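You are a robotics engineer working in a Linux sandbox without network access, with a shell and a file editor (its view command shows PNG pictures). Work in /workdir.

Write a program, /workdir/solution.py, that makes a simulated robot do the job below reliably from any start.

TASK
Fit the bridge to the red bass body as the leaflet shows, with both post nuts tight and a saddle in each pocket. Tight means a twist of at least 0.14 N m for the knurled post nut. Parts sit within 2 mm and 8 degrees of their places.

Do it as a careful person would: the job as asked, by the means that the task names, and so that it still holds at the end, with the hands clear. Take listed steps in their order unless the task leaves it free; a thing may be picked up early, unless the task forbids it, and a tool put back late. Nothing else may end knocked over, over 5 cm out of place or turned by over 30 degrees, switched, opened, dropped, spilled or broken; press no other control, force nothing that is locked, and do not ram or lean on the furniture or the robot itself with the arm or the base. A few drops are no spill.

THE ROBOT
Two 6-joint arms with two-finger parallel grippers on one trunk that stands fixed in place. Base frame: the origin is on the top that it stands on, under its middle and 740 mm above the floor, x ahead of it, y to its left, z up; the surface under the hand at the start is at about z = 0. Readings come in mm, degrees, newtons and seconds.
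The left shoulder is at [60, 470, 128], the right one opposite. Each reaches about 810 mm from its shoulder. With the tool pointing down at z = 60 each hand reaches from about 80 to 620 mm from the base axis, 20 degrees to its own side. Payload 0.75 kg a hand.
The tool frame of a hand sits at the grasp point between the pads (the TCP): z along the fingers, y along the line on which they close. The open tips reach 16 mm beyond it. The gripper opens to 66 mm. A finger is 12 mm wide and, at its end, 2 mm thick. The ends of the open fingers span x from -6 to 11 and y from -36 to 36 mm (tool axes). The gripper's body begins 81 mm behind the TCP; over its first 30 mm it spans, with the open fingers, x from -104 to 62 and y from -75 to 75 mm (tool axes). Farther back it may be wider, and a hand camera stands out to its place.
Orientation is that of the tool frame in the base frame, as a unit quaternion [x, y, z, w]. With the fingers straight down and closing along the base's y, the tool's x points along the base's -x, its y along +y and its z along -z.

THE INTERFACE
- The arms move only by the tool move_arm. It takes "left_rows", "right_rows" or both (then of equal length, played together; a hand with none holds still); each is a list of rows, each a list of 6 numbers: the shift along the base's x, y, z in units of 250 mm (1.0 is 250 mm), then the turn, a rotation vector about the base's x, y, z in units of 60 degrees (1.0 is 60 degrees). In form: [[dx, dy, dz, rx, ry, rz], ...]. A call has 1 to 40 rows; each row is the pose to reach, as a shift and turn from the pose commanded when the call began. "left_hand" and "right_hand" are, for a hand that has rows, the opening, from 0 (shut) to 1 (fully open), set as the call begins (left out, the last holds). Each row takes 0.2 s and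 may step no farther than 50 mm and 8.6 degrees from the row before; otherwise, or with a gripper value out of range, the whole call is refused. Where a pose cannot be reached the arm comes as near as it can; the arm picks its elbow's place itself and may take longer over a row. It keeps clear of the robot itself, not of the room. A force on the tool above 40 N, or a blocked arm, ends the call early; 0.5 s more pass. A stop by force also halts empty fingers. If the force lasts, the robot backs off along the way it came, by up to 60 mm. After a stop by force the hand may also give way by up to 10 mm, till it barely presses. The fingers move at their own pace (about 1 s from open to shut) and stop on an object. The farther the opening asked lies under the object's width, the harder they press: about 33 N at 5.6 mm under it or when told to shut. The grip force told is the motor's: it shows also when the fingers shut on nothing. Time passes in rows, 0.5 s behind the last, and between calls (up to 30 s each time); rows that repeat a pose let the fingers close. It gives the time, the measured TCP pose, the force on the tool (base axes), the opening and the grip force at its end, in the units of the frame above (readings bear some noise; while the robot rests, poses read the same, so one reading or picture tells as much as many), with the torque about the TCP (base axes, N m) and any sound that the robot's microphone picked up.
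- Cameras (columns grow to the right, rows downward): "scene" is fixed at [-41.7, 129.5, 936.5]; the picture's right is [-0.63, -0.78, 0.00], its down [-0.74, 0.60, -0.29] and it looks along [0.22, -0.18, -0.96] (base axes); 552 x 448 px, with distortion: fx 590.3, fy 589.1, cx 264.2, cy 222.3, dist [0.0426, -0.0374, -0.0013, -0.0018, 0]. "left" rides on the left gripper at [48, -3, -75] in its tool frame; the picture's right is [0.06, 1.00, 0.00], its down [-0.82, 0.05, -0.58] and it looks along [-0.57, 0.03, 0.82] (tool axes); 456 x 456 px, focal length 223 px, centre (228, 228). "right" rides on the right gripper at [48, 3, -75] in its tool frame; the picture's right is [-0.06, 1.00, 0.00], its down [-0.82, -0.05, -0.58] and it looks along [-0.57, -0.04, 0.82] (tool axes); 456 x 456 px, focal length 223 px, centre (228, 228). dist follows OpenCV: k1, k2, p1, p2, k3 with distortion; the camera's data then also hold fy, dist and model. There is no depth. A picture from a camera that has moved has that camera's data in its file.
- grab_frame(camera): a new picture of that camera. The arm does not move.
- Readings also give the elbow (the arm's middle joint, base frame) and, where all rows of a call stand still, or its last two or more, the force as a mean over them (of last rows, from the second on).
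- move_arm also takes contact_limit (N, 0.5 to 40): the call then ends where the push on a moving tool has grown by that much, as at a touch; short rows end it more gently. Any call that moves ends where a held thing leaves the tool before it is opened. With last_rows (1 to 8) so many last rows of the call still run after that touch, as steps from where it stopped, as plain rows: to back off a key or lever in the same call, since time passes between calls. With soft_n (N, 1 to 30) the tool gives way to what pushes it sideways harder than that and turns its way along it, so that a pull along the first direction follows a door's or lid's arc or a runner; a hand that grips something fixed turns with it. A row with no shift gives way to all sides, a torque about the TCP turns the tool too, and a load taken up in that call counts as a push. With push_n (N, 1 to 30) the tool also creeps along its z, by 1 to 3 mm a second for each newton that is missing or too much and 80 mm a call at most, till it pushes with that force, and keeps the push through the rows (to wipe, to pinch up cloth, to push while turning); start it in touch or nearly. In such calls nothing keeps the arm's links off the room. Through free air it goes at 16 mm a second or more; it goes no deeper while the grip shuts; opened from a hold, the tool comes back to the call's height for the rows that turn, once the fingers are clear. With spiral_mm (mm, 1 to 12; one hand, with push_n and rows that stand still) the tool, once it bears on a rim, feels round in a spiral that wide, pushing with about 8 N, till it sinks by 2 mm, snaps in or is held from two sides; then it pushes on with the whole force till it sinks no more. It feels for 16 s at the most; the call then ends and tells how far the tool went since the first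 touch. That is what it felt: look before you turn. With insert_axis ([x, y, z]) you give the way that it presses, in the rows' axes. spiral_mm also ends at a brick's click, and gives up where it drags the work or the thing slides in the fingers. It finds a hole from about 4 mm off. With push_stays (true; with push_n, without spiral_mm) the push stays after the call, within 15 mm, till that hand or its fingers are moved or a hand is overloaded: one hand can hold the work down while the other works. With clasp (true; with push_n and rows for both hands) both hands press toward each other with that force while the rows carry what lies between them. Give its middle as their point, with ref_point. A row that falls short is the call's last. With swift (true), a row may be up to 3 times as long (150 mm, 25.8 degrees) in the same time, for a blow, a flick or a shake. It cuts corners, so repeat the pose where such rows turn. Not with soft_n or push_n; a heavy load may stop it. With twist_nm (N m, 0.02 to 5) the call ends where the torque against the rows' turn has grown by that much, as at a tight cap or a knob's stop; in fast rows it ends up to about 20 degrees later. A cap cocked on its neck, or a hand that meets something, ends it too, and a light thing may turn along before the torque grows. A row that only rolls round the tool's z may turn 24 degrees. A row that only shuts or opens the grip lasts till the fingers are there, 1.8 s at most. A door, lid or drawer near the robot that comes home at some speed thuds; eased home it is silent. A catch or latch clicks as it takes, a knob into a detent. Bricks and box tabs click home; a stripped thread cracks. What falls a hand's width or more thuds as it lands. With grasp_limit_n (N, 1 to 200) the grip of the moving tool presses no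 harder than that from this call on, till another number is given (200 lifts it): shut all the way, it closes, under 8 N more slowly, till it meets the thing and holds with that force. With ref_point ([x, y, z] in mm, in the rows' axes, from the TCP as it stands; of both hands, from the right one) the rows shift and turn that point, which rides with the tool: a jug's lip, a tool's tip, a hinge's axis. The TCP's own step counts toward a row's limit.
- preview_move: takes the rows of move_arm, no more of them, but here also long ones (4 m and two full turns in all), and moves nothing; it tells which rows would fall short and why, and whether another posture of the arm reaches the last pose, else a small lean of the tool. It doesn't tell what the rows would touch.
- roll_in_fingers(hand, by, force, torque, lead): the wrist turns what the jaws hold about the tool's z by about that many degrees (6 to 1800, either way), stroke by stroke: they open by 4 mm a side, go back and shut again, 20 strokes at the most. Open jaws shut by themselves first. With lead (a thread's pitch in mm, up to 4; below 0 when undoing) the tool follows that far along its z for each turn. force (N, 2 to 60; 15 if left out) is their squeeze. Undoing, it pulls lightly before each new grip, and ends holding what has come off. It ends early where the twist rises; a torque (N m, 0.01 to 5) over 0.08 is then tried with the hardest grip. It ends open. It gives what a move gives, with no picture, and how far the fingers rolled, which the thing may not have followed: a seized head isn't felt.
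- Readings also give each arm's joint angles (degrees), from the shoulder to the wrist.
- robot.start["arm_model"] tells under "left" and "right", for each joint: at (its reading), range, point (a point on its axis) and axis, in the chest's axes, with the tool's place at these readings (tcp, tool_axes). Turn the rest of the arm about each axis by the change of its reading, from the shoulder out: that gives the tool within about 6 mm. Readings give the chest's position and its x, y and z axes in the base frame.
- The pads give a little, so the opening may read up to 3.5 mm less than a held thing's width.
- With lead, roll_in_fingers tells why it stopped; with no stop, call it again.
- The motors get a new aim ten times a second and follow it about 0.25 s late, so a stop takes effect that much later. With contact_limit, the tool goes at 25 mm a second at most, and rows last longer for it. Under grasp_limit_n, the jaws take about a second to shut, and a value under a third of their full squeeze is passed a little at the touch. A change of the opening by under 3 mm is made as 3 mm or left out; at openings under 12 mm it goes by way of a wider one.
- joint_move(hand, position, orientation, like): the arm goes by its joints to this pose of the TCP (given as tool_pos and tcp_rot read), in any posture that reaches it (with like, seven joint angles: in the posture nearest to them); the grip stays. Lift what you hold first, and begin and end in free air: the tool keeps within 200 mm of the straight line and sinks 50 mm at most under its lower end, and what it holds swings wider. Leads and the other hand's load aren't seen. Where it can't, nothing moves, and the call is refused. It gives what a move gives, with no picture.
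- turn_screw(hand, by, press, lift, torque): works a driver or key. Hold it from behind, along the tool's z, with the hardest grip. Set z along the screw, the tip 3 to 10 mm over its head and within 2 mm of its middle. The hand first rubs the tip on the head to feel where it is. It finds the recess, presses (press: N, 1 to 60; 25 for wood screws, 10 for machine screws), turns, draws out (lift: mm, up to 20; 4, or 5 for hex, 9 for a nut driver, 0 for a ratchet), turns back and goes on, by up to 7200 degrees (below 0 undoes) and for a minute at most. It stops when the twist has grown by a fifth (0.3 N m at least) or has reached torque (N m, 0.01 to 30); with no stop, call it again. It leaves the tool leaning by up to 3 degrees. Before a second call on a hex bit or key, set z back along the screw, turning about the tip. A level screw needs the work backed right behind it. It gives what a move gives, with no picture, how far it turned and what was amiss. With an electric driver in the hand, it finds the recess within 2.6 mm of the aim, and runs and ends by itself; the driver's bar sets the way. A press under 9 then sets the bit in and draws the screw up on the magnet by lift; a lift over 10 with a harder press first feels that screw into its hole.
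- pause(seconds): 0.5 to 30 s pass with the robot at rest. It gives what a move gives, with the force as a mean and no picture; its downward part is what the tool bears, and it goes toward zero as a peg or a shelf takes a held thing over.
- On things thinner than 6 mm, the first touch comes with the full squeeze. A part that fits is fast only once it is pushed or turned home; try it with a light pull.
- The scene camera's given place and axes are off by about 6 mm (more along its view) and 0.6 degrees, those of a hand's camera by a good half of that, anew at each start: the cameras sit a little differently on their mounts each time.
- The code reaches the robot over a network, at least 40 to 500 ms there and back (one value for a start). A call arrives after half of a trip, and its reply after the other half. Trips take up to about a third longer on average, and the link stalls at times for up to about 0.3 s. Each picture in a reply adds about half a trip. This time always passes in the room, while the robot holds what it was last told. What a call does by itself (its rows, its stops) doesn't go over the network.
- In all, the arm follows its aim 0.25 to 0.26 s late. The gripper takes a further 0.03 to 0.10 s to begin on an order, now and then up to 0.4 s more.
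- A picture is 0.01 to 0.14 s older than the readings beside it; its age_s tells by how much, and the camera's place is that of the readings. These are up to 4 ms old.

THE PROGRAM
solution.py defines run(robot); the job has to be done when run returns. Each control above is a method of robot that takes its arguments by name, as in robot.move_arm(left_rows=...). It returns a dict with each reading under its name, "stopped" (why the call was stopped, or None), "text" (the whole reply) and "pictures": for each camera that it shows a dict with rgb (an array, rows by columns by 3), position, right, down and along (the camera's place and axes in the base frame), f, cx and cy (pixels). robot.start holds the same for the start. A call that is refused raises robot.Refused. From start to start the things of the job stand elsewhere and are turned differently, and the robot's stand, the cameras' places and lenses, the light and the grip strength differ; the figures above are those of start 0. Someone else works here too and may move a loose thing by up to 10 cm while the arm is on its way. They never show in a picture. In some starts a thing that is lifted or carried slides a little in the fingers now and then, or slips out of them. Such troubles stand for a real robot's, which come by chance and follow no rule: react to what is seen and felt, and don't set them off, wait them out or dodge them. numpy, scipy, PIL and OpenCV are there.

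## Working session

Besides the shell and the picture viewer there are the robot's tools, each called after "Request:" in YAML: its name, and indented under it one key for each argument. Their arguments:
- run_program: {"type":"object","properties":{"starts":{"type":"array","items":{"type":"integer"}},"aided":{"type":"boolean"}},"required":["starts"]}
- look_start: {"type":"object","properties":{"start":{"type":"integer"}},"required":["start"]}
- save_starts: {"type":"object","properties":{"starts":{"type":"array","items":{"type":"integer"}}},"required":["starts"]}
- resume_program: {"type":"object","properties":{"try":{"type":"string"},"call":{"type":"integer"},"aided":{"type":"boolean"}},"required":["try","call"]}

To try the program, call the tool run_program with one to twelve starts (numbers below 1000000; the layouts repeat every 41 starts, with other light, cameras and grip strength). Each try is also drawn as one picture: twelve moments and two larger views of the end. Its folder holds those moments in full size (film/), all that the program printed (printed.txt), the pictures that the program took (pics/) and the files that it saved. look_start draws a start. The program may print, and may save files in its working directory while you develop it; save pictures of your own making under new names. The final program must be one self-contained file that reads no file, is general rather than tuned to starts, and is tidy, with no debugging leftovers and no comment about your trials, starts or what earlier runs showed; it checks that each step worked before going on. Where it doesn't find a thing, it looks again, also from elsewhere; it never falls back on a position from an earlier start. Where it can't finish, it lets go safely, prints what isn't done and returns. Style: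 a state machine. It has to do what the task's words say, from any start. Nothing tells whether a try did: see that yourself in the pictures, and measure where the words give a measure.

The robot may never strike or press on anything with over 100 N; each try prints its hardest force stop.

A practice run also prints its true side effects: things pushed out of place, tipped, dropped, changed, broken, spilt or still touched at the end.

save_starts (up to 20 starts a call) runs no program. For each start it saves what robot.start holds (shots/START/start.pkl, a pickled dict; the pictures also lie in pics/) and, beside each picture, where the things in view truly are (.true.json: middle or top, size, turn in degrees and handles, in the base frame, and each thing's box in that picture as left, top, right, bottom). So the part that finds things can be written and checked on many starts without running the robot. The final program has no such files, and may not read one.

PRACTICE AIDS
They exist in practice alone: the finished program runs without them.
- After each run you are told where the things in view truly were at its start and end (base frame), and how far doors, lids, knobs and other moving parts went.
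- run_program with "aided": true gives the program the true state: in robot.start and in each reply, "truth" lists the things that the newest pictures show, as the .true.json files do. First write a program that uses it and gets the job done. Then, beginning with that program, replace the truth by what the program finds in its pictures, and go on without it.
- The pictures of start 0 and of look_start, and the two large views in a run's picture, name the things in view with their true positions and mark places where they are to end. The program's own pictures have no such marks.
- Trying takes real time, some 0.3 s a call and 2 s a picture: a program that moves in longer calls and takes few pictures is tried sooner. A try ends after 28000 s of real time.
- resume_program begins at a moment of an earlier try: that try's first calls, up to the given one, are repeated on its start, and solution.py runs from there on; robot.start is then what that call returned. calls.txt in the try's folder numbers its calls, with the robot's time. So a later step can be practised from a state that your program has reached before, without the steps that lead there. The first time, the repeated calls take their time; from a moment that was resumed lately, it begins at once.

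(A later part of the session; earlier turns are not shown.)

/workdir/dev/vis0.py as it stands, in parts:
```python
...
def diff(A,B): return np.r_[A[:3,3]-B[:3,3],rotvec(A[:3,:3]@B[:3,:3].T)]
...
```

View /workdir/tmp/a.png

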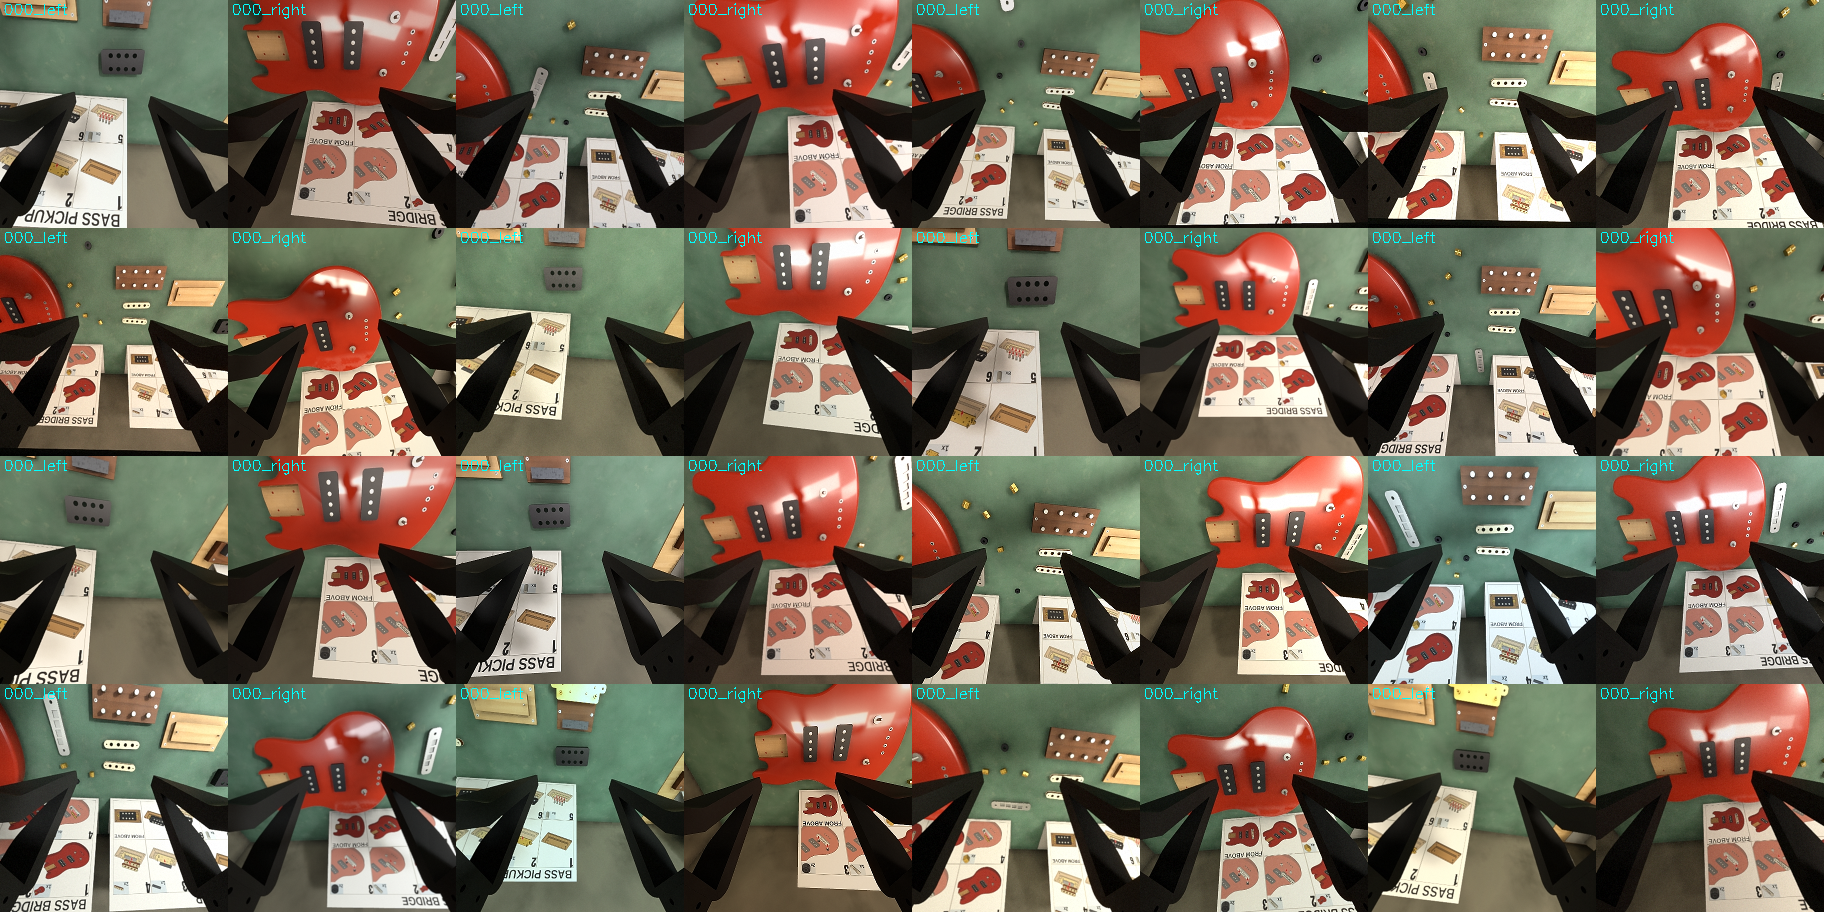

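```bash
mkdir -p /workdir/src && cd /workdir/src && cat > 1_geometry.py <<'E'
"""Fits the bridge to the bass body: the bar onto the posts, both nuts tight, four saddles in.

Lengths are in mm and angles in degrees.  A pose is a 4 x 4 matrix; a twist is a shift followed
by a rotation vector, both in the base's axes.  The arms' readings are some degrees off, so each
arm is calibrated from its own pictures, and every grasp and fit is steered by the hand's camera.
"""
from collections import namedtuple

import cv2
import numpy as np
from scipy import ndimage
from scipy.spatial.transform import Rotation


class Setback(Exception):
    """A step did not work; the state machine decides how to go on."""


# ------------------------------------------------------------------ poses

def pose(position=(0, 0, 0), axes=np.eye(3)):
    T = np.eye(4)
    T[:3, :3], T[:3, 3] = axes, position
    return T


def rotation(vector):
    return cv2.Rodrigues(np.radians(np.asarray(vector, float)))[0]


def turn(x=0., y=0., z=0.):
    return pose(axes=rotation([x, y, z]))


def shift(x=0., y=0., z=0.):
    return pose([x, y, z])


def lying(x, y, yaw):
    """The pose of a thing that stands on the table."""
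    return shift(x, y) @ turn(z=yaw)


def inverse(T):
    return pose(-T[:3, :3].T @ T[:3, 3], T[:3, :3].T)


def moved(T, twist):
    return pose(T[:3, 3] + twist[:3], rotation(twist[3:]) @ T[:3, :3])


def between(A, B):
    """The twist that takes pose B to pose A."""
    spin = Rotation.from_matrix(A[:3, :3] @ B[:3, :3].T).as_rotvec(degrees=True)
    return np.r_[A[:3, 3] - B[:3, 3], spin]


def placed(T, points):
    return np.asarray(points) @ T[:3, :3].T + T[:3, 3]


def yaw_of(T):
    return np.degrees(np.arctan2(T[1, 0], T[0, 0]))


def tilt_of(T):
    return np.degrees(np.arccos(np.clip(T[2, 2], -1, 1)))


def wrapped(angle, period=360):
    return (angle + period / 2) % period - period / 2


def norm(v):
    return np.linalg.norm(v, axis=-1)


def nearest_rotation(columns):
    u, _, v = np.linalg.svd(np.array(columns, float).T)
    return u @ v


DOWN = turn(y=180)

E
cat > 2_vision.py <<'E'

# ------------------------------------------------------------------ pictures

class View:
    """A hand camera's picture, white-balanced by the table, with the fingers masked out."""

    def __init__(self, picture, arm):
        self.arm, self.joints, self.opening = arm, arm.joints, arm.opening
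        self.focal = picture['f']
        self.centre = np.array([picture['cx'], picture['cy']]) - 0.5
        self.rgb = picture['rgb']  #dbg
        image = cv2.GaussianBlur(picture['rgb'].astype(np.float32), (0, 0), 0.7)
        tint = self.tints(image)
        green = (tint.max(axis=2) < -0.06) & (tint.mean(axis=2) < -0.13) & (image[..., 1] > 40)
        if green.mean() > 0.08:
            red, blue = np.exp(np.array(TABLE_TINT) - np.median(tint[green], axis=0))
            arm.balance = np.array([red, 1, blue], np.float32)
        self.image = image * arm.balance
        self.refresh()

    @staticmethod
    def tints(image):
        """Log ratios of red and of blue to green."""
        return np.log((image[..., ::2] + 4) / (image[..., 1:2] + 4))

    def refresh(self):
        """Takes over the arm's newest calibration."""
        self.tool = self.arm.true_pose(self.joints)
        self.pose = self.tool @ self.arm.mount
        hidden = np.zeros(self.image.shape[:2], np.uint8)
        for side in (1, -1):
            back, tip, front, heel, far = self.project(placed(self.tool, finger_corners(side, self.opening)))
            outline = [back + 6 * (far - back), back, tip, front, front + 6 * (heel - front)]
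            cv2.fillPoly(hidden, [np.round(outline).astype(np.int32)], 1)
        self.hidden = cv2.dilate(hidden, np.ones((5, 5), np.uint8)) > 0

    def project(self, points):
        local = placed(inverse(self.pose), points)
        return local[..., :2] / np.maximum(local[..., 2:], 1e-3) * self.focal + self.centre

    def on_level(self, pixels, height):
        flat = (np.asarray(pixels, float) - self.centre) / self.focal
        rays = np.concatenate([flat, np.ones_like(flat[..., :1])], axis=-1) @ self.pose[:3, :3].T
        return self.pose[:3, 3] + rays * (height - self.pose[2, 3]) / np.minimum(rays[..., 2:], -1e-3)

    def sample(self, pixels, image=None):
        pixels = pixels.astype(np.float32)
        return cv2.remap(self.image if image is None else image, pixels[..., 0], pixels[..., 1],
                         cv2.INTER_CUBIC, borderMode=cv2.BORDER_REPLICATE)

    def lookup(self, mask, pixels, border=3):
        """The mask at these pixels; False beyond the picture."""
        size = np.array(mask.shape[::-1])
        index = np.round(np.clip(pixels, -1, size)).astype(int)
        inside = ((index >= border) & (index < size - border)).all(axis=-1)
        index = np.clip(index, 0, size - 1)
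        return inside & mask[index[..., 1], index[..., 0]]

    def shows(self, pixels):
        return self.lookup(~self.hidden, pixels)

    def colours(self):
        """Masks of the table, of brass, of the red body and of what is black, grey or white."""
        red, blue = np.moveaxis(self.tints(cv2.GaussianBlur(self.image, (0, 0), 0.6)), 2, 0)
        table = (red + blue < -0.24) & (red < -0.05) & (blue > -0.5)
        brass = (blue < -0.5) & (red < 0.6)
        grey = ~table & (np.abs(red) < 0.3) & (np.abs(blue) < 0.33)
        return Colours(*(mask & ~self.hidden for mask in (table, brass, red > 0.6, grey)))


Colours = namedtuple('Colours', 'table brass red grey')
TABLE_TINT = (-0.2, -0.22)

# ------------------------------------------------------------------ edge models
# An edge point is a row: place, tangent, outward direction, and the colour weights whose sum
# falls on the way out (all zero: any change of colour).

ANY = np.zeros(3)
LIGHT = np.array([0.3, 0.55, 0.15])
BRASS = np.array([0., 1., -1.2])


def segment(a, b, outward, colour, step=1.5, margin=0.1):
    a, b = np.asarray(a, float), np.asarray(b, float)
    count = max(1, int(round(norm(b - a) / step)))
    share = margin + (1 - 2 * margin) * (np.arange(count) + 0.5) / count
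    rest = np.r_[(b - a) / norm(b - a), outward, colour]
    return np.c_[a + share[:, None] * (b - a), np.tile(rest, (count, 1))]


def circle(centre, radius, colour, count=16):
    angle = (np.arange(count) + 0.5) * 2 * np.pi / count
    out = np.c_[np.cos(angle), np.sin(angle), np.zeros(count)]
    return np.c_[np.asarray(centre) + radius * out, np.cross([0, 0, 1], out), out, np.tile(colour, (count, 1))]


def facing(edges, eye):
    return edges[((eye - edges[:, :3]) * edges[:, 6:9]).sum(axis=1) > 0]


def silhouette(corners, eye, colour, step):
    """The outline of a convex solid as seen from the eye."""
    middle = corners.mean(axis=0)
    axes = np.linalg.svd((middle - eye)[None])[2]
    local = (corners - eye) @ axes.T
    order = cv2.convexHull((1e3 * local[:, 1:] / local[:, :1]).astype(np.float32), returnPoints=False).ravel()
    pairs = zip(corners[order], corners[np.roll(order, 1)])
    return np.vstack([segment(a, b, (a + b) / 2 - middle, colour, step) for a, b in pairs])


def finger_corners(side, opening):
    """Corners of a finger's outline in the tool frame: three at the tip, two farther back."""
    corners = np.array([[8.54, 1.72, TIP], [8.3, 0, TIP], [-1.4, 0, TIP], [-17.9, 4.64, -30], [15.8, 17.4, -20]])
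    corners[:, 1] = side * (corners[:, 1] + opening / 2)
    return corners


def finger_edges(opening):
    edges = []
    for side in (1, -1):
        back, tip, front, heel, far = finger_corners(side, opening)
        edges += [segment(tip, front, [0, -side, 0], -LIGHT, 1.2, 0.15),
                  segment(front, heel, [0, -side, 0], -LIGHT, 2), segment(back, far, [1, 0, 0], -LIGHT, 1.7)]
    return np.vstack(edges)


TIP = 15.9                                  # the fingers' ends along the tool's z
STRINGS = (np.arange(4) - 1.5) * 19
# The body's frame: on the table under the middle between the posts, x from post to post,
# y away from the neck.
FERRULES = np.array([[x, 41.3, 42.3] for x in STRINGS])
POLES = np.array([[x, y, 49.5] for y in (-75.9, -160.9) for x in STRINGS])
POSTS = (50, -50)
WHEEL_TOP, POST_TOP = 47., 65.
BAR_TOP, POCKET_DEPTH = 10., 4.
POCKETS = np.c_[STRINGS, -STRINGS * 2 / 19]
NUT_RADIUS, NUT_TOP = 8.8, 9.
SADDLE_CORNERS = np.array([[x, side * y, z] for x in (7, -7) for side in (1, -1)
                           for y, z in ((6, 0), (6, 12.5), (1.2, 15))], float)

BODY_EDGES = np.vstack([circle(c, 2., -LIGHT, 12) for c in FERRULES] + [circle(c, 4., LIGHT) for c in POLES])


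def bar_outline(height=BAR_TOP):
    edges = []
    for side in (1, -1):
        edges += [segment([-54, 14 * side, height], [54, 14 * side, height], [0, side, 0], LIGHT, 2.5, 0),
                  segment([63 * side, -5, height], [63 * side, 5, height], [side, 0, 0], LIGHT, 2, 0)]
        for across in (1, -1):
            arc = circle([54 * side, 5 * across, height], 9, LIGHT, 20)
            edges.append(arc[(arc[:, 6] * side > 0) & (arc[:, 7] * across > 0)])
    return np.vstack(edges)


def pocket_rim(x, y):
    middle, half = np.array([x, y, BAR_TOP]), np.array([7.3, 6.3, 0])
    return np.vstack([segment(middle + half * (out - along), middle + half * (out + along), out, -LIGHT, 2.2, 0.12)
                      for out in np.array([[1, 0, 0], [-1, 0, 0], [0, 1, 0], [0, -1, 0]])
                      for along in [np.cross([0, 0, 1], out)]])


BAR_EDGES = np.vstack([bar_outline()] + [circle([x, 0, BAR_TOP], 3.2, -LIGHT, 14) for x in POSTS]
                      + [pocket_rim(*pocket) for pocket in POCKETS])


def nut_edges(eye):
    return np.vstack([circle([0, 0, NUT_TOP], NUT_RADIUS, ANY, 36), circle([0, 0, NUT_TOP], 3., ANY, 14),
                      facing(circle([0, 0, 0], NUT_RADIUS, ANY, 36), eye)])


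EDGES = {'body': lambda eye: BODY_EDGES, 'bar': lambda eye: BAR_EDGES, 'nut': nut_edges,
         'saddle': lambda eye: silhouette(SADDLE_CORNERS, eye, BRASS, 1.)}

# ------------------------------------------------------------------ fitting a model to a picture

Fit = namedtuple('Fit', 'pose covariance matched share')


def find_edges(view, X, edges, reach):
    """For each edge point: where its edge lies in the picture, the normal, the strength, and if it shows."""
    points = placed(X, edges[:, :3])
    pixels = view.project(points)
    along = view.project(points + 0.2 * edges[:, 3:6] @ X[:3, :3].T) - pixels
    outward = view.project(points + 0.02 * edges[:, 6:9] @ X[:3, :3].T) - pixels
    normal = np.c_[along[:, 1], -along[:, 0]] / (norm(along)[:, None] + 1e-9)
    normal *= np.where((normal * outward).sum(axis=1) < 0, -1, 1)[:, None]
    steps = np.arange(-reach - 1, reach + 1.01, 0.5)
    profile = view.sample(pixels[:, None] + steps[:, None] * normal[:, None])
    fall, colour = profile[:, :-2] - profile[:, 2:], edges[:, None, 9:]
    fall = np.where(colour.any(axis=2), (fall * colour).sum(axis=2), norm(fall) / 1.7)
    before, here, after, steps = fall[:, :-2], fall[:, 1:-1], fall[:, 2:], steps[2:-2]
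    peaks = np.where((here >= before) & (here > after), here, 0)
    best = np.arange(len(edges)), np.argmax(peaks * np.exp(-0.5 * (steps / reach) ** 2), axis=1)
    bend = np.minimum(before[best] - 2 * here[best] + after[best], -1e-6)
    offset = steps[best[1]] + np.clip(0.25 * (before[best] - after[best]) / bend, -0.5, 0.5)
    found = pixels + offset[:, None] * normal
    shown = view.shows(pixels)
    return found, normal, peaks[best] * (shown & view.shows(found)), shown


def pixel_slopes(view, X, points, normal):
    """How far points move along their normals in the picture for a twist of the pose X."""
    local = placed(inverse(view.pose), points)
    depth = np.maximum(local[:, 2:], 1)
    slope = np.c_[normal, -(normal * local[:, :2]).sum(axis=1, keepdims=True) / depth] * view.focal / depth
    slope = slope @ view.pose[:3, :3].T
    return np.c_[slope, np.radians(np.cross(points - X[:3, 3], slope))]


def fit_edges(view, model, expected, spread, start=None, reaches=(4, 3, 2, 1.5, 1.5)):
    """Robustly fits a model's edges.  `spread` is the doubt in the expected pose, as a twist."""
    X, prior = expected if start is None else start, np.diag(1 / np.square(spread, dtype=float))
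    for reach in reaches:
        edges = model(placed(inverse(X), view.pose[:3, 3]))
        found, normal, strength, shown = find_edges(view, X, edges, reach)
        trust = np.clip((strength - 2) / 6, 0, 1)
        for stage in (1, 2, 3):
            points = placed(X, edges[:, :3])
            miss = ((found - view.project(points)) * normal).sum(axis=1)
            slopes = pixel_slopes(view, X, points, normal)
            weight = 4 * trust / (1 + (miss / max(0.45, 0.45 * reach / stage)) ** 2) ** 2
            normal_matrix = slopes.T @ (slopes * weight[:, None]) + prior
            X = moved(X, np.linalg.solve(normal_matrix, slopes.T @ (weight * miss) - prior @ between(X, expected)))
    good = (trust > 0.2) & (np.abs(miss) < 0.7)
    fit = Fit(X, np.linalg.inv(normal_matrix), int(good.sum()), good.sum() / max(shown.sum(), 1))
    DBG.fit(view, fit, points, good, shown)  #dbg
    return fit


def best_fit(view, model, starts, spread):
    return max((fit_edges(view, model, X, spread) for X in starts), key=lambda fit: fit.matched * fit.share)


# ------------------------------------------------------------------ finding things in a picture

def ring_kernel(radius):
    middle = int(radius + 1)
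    kernel = np.zeros((2 * middle + 1, 2 * middle + 1), np.uint8)
    angle = np.arange(12) * np.pi / 6
    kernel[tuple(np.round(middle + radius * np.array([np.sin(angle), np.cos(angle)])).astype(int))] = 1
    return kernel


def find_marks(view):
    """Pixels of light spots on dark (the pickups' poles) and of dark spots in light rings (the ferrules)."""
    green, brightest = np.log(np.maximum(view.image[..., 1], 0) + 12), view.image.max(axis=2)
    poles = ferrules = np.zeros_like(green)
    for radius in (3, 4.2, 6, 8.5, 12, 17):
        around = np.log(cv2.dilate(brightest, ring_kernel(radius)) + 12)
        poles = np.maximum(poles, cv2.GaussianBlur(green, (0, 0), radius / 5) - around)
        around = cv2.erode(green, ring_kernel(0.55 * radius))
        ferrules = np.maximum(ferrules, around - cv2.GaussianBlur(green, (0, 0), radius / 10))
    return [cv2.connectedComponentsWithStats(((score > least) & ~view.hidden).astype(np.uint8))[3][1:]
            for score, least in ((poles, 0.35), (ferrules, 0.2))]


def rows_of_marks(view, pixels, height):
    """Poses of rows of marks that are spaced like the strings (one inner mark may be missing)."""
    spots = view.on_level(pixels, height)[:, :2]
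    for i, j in zip(*np.nonzero(np.abs(norm(spots[:, None] - spots) - 57) < 11)):
        inner = spots[i] + np.array([[1 / 3], [2 / 3]]) * (spots[j] - spots[i])
        if norm(spots[:, None] - inner).min() < 1.5:
            along = spots[j] - spots[i]
            yield lying(*(spots[i] + spots[j]) / 2, np.degrees(np.arctan2(along[1], along[0])))


def find_body(view, spread):
    """The body's pose from its poles and ferrules, wherever it lies in the picture; or None."""
    poles, ferrules = find_marks(view)
    on_red = cv2.blur(view.colours().red.astype(np.float32), (41, 41)) > 0.1
    poles, ferrules = poles[view.lookup(on_red, poles)], ferrules[view.lookup(on_red, ferrules)]
    if len(poles) < 3:
        return None
    marks, found = np.vstack([POLES, FERRULES]), np.vstack([poles, ferrules])
    unlike = 1e3 * ((np.arange(len(marks)) < len(POLES))[:, None] != (np.arange(len(found)) < len(poles)))
    prior, best, best_score = np.diag(1 / np.square(spread, dtype=float)), None, 6.5
    for guess in [row @ shift(y=-y) for row in rows_of_marks(view, poles, POLES[0, 2]) for y in POLES[::4, 1]]:
        X = guess
        for tolerance in (2, 14, 8, 4, 2):
            points = placed(X, marks)
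            pixels = view.project(points)
            gaps = norm(pixels[:, None] - found) + unlike
            near = gaps.min(axis=1) < 1 + tolerance * view.focal / norm(points - view.pose[:3, 3])
            miss = (found[gaps.argmin(axis=1)] - pixels)[near].T.ravel()
            slopes = np.vstack([pixel_slopes(view, X, points[near], np.tile(n, (near.sum(), 1))) for n in np.eye(2)])
            X = moved(X, np.linalg.solve(slopes.T @ slopes + prior, slopes.T @ miss - prior @ between(X, guess)))
        twist = between(X, guess)
        score = near.sum() - 0.1 * twist @ prior @ twist
        if score > best_score and near[:4].any() and near[8:].sum() > 1:
            best, best_score = X, score
    return best


def find_parts(view):
    """Kind and rough pose of the loose parts that the picture shows on the table."""
    colours, parts = view.colours(), []
    for mask, kinds in ((colours.brass, ('saddle',)), (colours.grey, ('nut', 'bar'))):
        mask = cv2.morphologyEx(mask.astype(np.uint8), cv2.MORPH_OPEN if len(kinds) > 1 else cv2.MORPH_CLOSE,
                                np.ones((3, 3), np.uint8))
        for contour in cv2.findContours(mask, cv2.RETR_EXTERNAL, cv2.CHAIN_APPROX_NONE)[0]:
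            if len(contour) < 10:
                continue
            blob = cv2.drawContours(np.zeros_like(mask), [contour], 0, 1, -1)
            rim = cv2.dilate(blob, np.ones((9, 9), np.uint8)) > cv2.dilate(blob, np.ones((5, 5), np.uint8))
            if colours.table[rim].mean() < 0.45 or not view.shows(contour[:, 0]).all():
                continue
            middle = view.on_level(np.argwhere(blob).mean(axis=0)[::-1], 7)
            ray = middle - view.pose[:3, 3]
            steep = -ray[2] / norm(ray)
            outline = view.on_level(contour[:, 0], 7)[:, :2].astype(np.float32)
            size = np.sqrt(cv2.contourArea(outline) * steep) + norm(ray) / view.focal
            centre, sides, angle = cv2.minAreaRect(outline)
            long, short = max(sides), min(sides)
            darker = np.median(view.image[blob > 0, 1]) < 0.9 * np.median(view.image[rim, 1])
            if steep < 0.5 or norm(ray) > 560:
                continue
            if 'saddle' in kinds and 10 < size < 21 and long * steep < 30:
                parts.append(('saddle', lying(*middle[:2], 0)))
            elif 'nut' in kinds and 11.5 < size < 21 and long * steep < 26 and darker:
                parts.append(('nut', lying(*middle[:2], 0)))
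            elif 'bar' in kinds and 108 < long < 146 and 20 < short < 44 and not darker:
                parts.append(('bar', lying(*centre, angle + 90 * (sides[1] > sides[0]))))
    return parts

E
cat > 3_arm.py <<'E'

# ------------------------------------------------------------------ the arms

ROW_UNITS = np.array([250] * 3 + [60] * 3)
FULL_OPENING = 66.
STICTION = np.array([0.2, 0.8, 0.4, 0.4, 0.45, 0.4])       # how far each joint's aim may be off before it moves
FINGERTIPS = shift(z=TIP)


class Arm:
    """One arm with its hand camera.

    `joints` are the angles as read, `aim` those at which it would rest without friction.  `errors`
    holds the joints' offsets, the shoulder's shift and a twist of the camera about the fingertips.
    """

    def __init__(self, robot, side):
        self.robot, self.side = robot, side
        model, picture = robot.start['arm_model'][side], robot.start['pictures'][side]
        used = [i for i, (low, high) in enumerate(model['range']) if high > low]
        chest = np.array(robot.start['chest position'])
        self.home, self.limits = np.array(model['at'])[used], np.array(model['range'])[used]
        self.pivots, self.axes = np.array(model['point'])[used] + chest, np.array(model['axis'])[used]
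        self.axes /= norm(self.axes)[:, None]
        self.home_pose = pose(chest + model['tcp'], nearest_rotation(model['tool_axes']))
        self.shoulder = self.pivots[1]
        self.span = norm(np.diff(self.pivots[[1, 2, 4]], axis=0)).sum()
        self.wrist = placed(inverse(self.home_pose), self.pivots[4])
        self.errors, self.balance = np.zeros(15), np.ones(3, np.float32)
        self.joints = self.home
        self.take(robot.start)
        self.aim = self.joints
        camera = pose(picture['position'], nearest_rotation([picture[key] for key in ('right', 'down', 'along')]))
        self.first_mount = inverse(self.chain(self.joints)[0]) @ camera

    # kinematics

    def chain(self, q):
        """The tool's pose and each joint's axis and pivot at the angles q."""
        R, t, axes, pivots = np.eye(3), np.zeros(3), [], []
        for axis, pivot, angle in zip(self.axes, self.pivots, q - self.home):
            axes.append(R @ axis)
            pivots.append(R @ pivot + t)
            R = R @ rotation(axis * angle)
            t = pivots[-1] - R @ pivot
        return pose(t, R) @ self.home_pose, np.array(axes), np.array(pivots)

    @staticmethod
    def twists(axes, pivots, point):
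        """The twist at a point for one degree about each axis, as columns."""
        return np.vstack([np.radians(np.cross(axes, point - pivots)).T, axes.T])

    def converge(self, T, q):
        for _ in range(40):
            reached, axes, pivots = self.chain(q)
            miss = between(T, reached)
            if np.abs(miss).max() < 1e-3:
                break
            J = self.twists(axes, pivots, reached[:3, 3])
            step = np.linalg.solve(J.T @ J + 1e-4 * np.eye(6), J.T @ miss)
            q = q + step * min(1, 15 / np.abs(step[:5]).max())
        return q, np.abs(miss).max() < 0.01

    def true_pose(self, q):
        return shift(*self.errors[6:9]) @ self.chain(q + self.errors[:6])[0]

    @property
    def tool(self):
        return self.true_pose(self.joints)

    @property
    def mount(self):
        return moved(FINGERTIPS, self.errors[9:]) @ inverse(FINGERTIPS) @ self.first_mount

    def stretch(self, T):
        """How far short of a straight arm the tool's pose T is."""
        return self.span - norm(placed(T, self.wrist) - self.errors[6:9] - self.shoulder)

    def solve(self, T, near=None):
        """The joint angles that truly put the tool at T, or None."""
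        if not 4 < self.stretch(T) < 400:
            return None
        seed = (self.home if near is None else near).copy()
        if near is None:
            was, now = (p[:2] - self.shoulder[:2] for p in (self.pivots[4], placed(T, self.wrist)))
            seed[0] += self.axes[0, 2] * np.degrees(np.arctan2(was[0] * now[1] - was[1] * now[0], was @ now))
        q, reached = self.converge(shift(*-self.errors[6:9]) @ T, seed + self.errors[:6])
        q = q - self.errors[:6]
        if near is None:
            q = wrapped(q)
        within = (q > self.limits[:, 0] + 2).all() and (q < self.limits[:, 1] - 2).all()
        return q if reached and within and abs(q[3]) < 75 and q[4] > 15 else None

    def command(self, q):
        """The pose to command so that the arm, sagging under its weight, rests at the angles q."""
        T, axes, pivots = self.chain(q)
        elbow, wrist, tool = (np.cross(axes, point - pivots)[:, 2] / -1000 for point in (pivots[2], pivots[4], T[:3, 3]))
        sag = [0, 2.5 * elbow[1] - 0.8 * wrist[1] + 2.1 * tool[1], 3 * wrist[2] - 1.5 * tool[2],
               3.5 * tool[3], 3.5 * tool[4], 0]
        return self.chain(q - sag)[0]

    # talking to the robot

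    def take(self, reply):
        self.reply = reply
        axes = Rotation.from_quat(reply[self.side + '_tcp_rot']).as_matrix()
        seed = np.delete(reply[self.side + '_joint angles'], 2)
        self.joints = self.converge(pose(reply[self.side + '_tool_pos'], axes), seed)[0]
        self.opening = reply[self.side + '_width']
        return reply

    def look(self):
        return View(self.robot.grab_frame(camera=self.side)['pictures'][self.side], self)

    def play(self, aims, opening=None, **options):
        """Moves through these aims.  Returns why the robot stopped early, or None."""
        if opening is not None:
            options[self.side + '_hand'] = opening / FULL_OPENING
        for first in range(0, len(aims), 40):
            base, batch = self.command(self.aim), aims[first:first + 40]
            rows = [(between(self.command(q), base) / ROW_UNITS).tolist() for q in batch]
            reply = self.take(self.robot.move_arm(**{self.side + '_rows': rows}, **options))
            self.aim = self.joints if reply['stopped'] else batch[-1]
            if reply['stopped']:
                return reply['stopped']
        return None

    # motions

    def sweep(self, start, goal, pace=1.):
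        """Aims on the straight way in joint space."""
        fine = start + np.linspace(0, 1, 9)[:, None] * (goal - start)
        poses = [self.chain(q)[0] for q in fine]
        steps = np.array([between(A, B) for A, B in zip(poses[1:], poses)])
        count = int(np.ceil(8 * max(norm(steps[:, :3]).max() / 30, norm(steps[:, 3:]).max() / 7, 1e-3) / pace))
        return list(start + np.linspace(0, 1, count + 1)[1:, None] * (goal - start))

    def line(self, T, step=6.):
        """Aims on the straight way of the tool to T."""
        start, q, aims = self.true_pose(self.aim), self.aim, []
        way = between(T, start)
        count = int(np.ceil(max(norm(way[:3]) / step, norm(way[3:]) / 4, 1e-3)))
        for share in np.linspace(0, 1, count + 1)[1:]:
            q = self.solve(moved(start, share * way), q)
            if q is None:
                raise Setback('a pose is out of reach')
            aims.append(q)
        return aims

    def settle(self, aims, rows=26, lead=True, **options):
        """Follows the aims and ends with a fading shake, so that friction leaves no joint behind."""
        fade = np.linspace(1.8, 0, rows)
        size = np.r_[np.full(len(aims), 1.2 if lead else 0), fade]
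        aims = list(aims) + [aims[-1]] * rows
        stopped = self.play([q + STICTION * s * (-1) ** i for i, (q, s) in enumerate(zip(aims, size))], **options)
        if stopped:
            raise Setback('the arm was stopped: ' + str(stopped))
        DBG.landing(self)  #dbg
        self.aim = self.joints

    def glide(self, T, **options):
        self.settle(self.line(T), **options)

    def set_fingers(self, opening, **options):
        self.play([self.aim] * 5, opening, **options)

E
```

```text
(no output)
```

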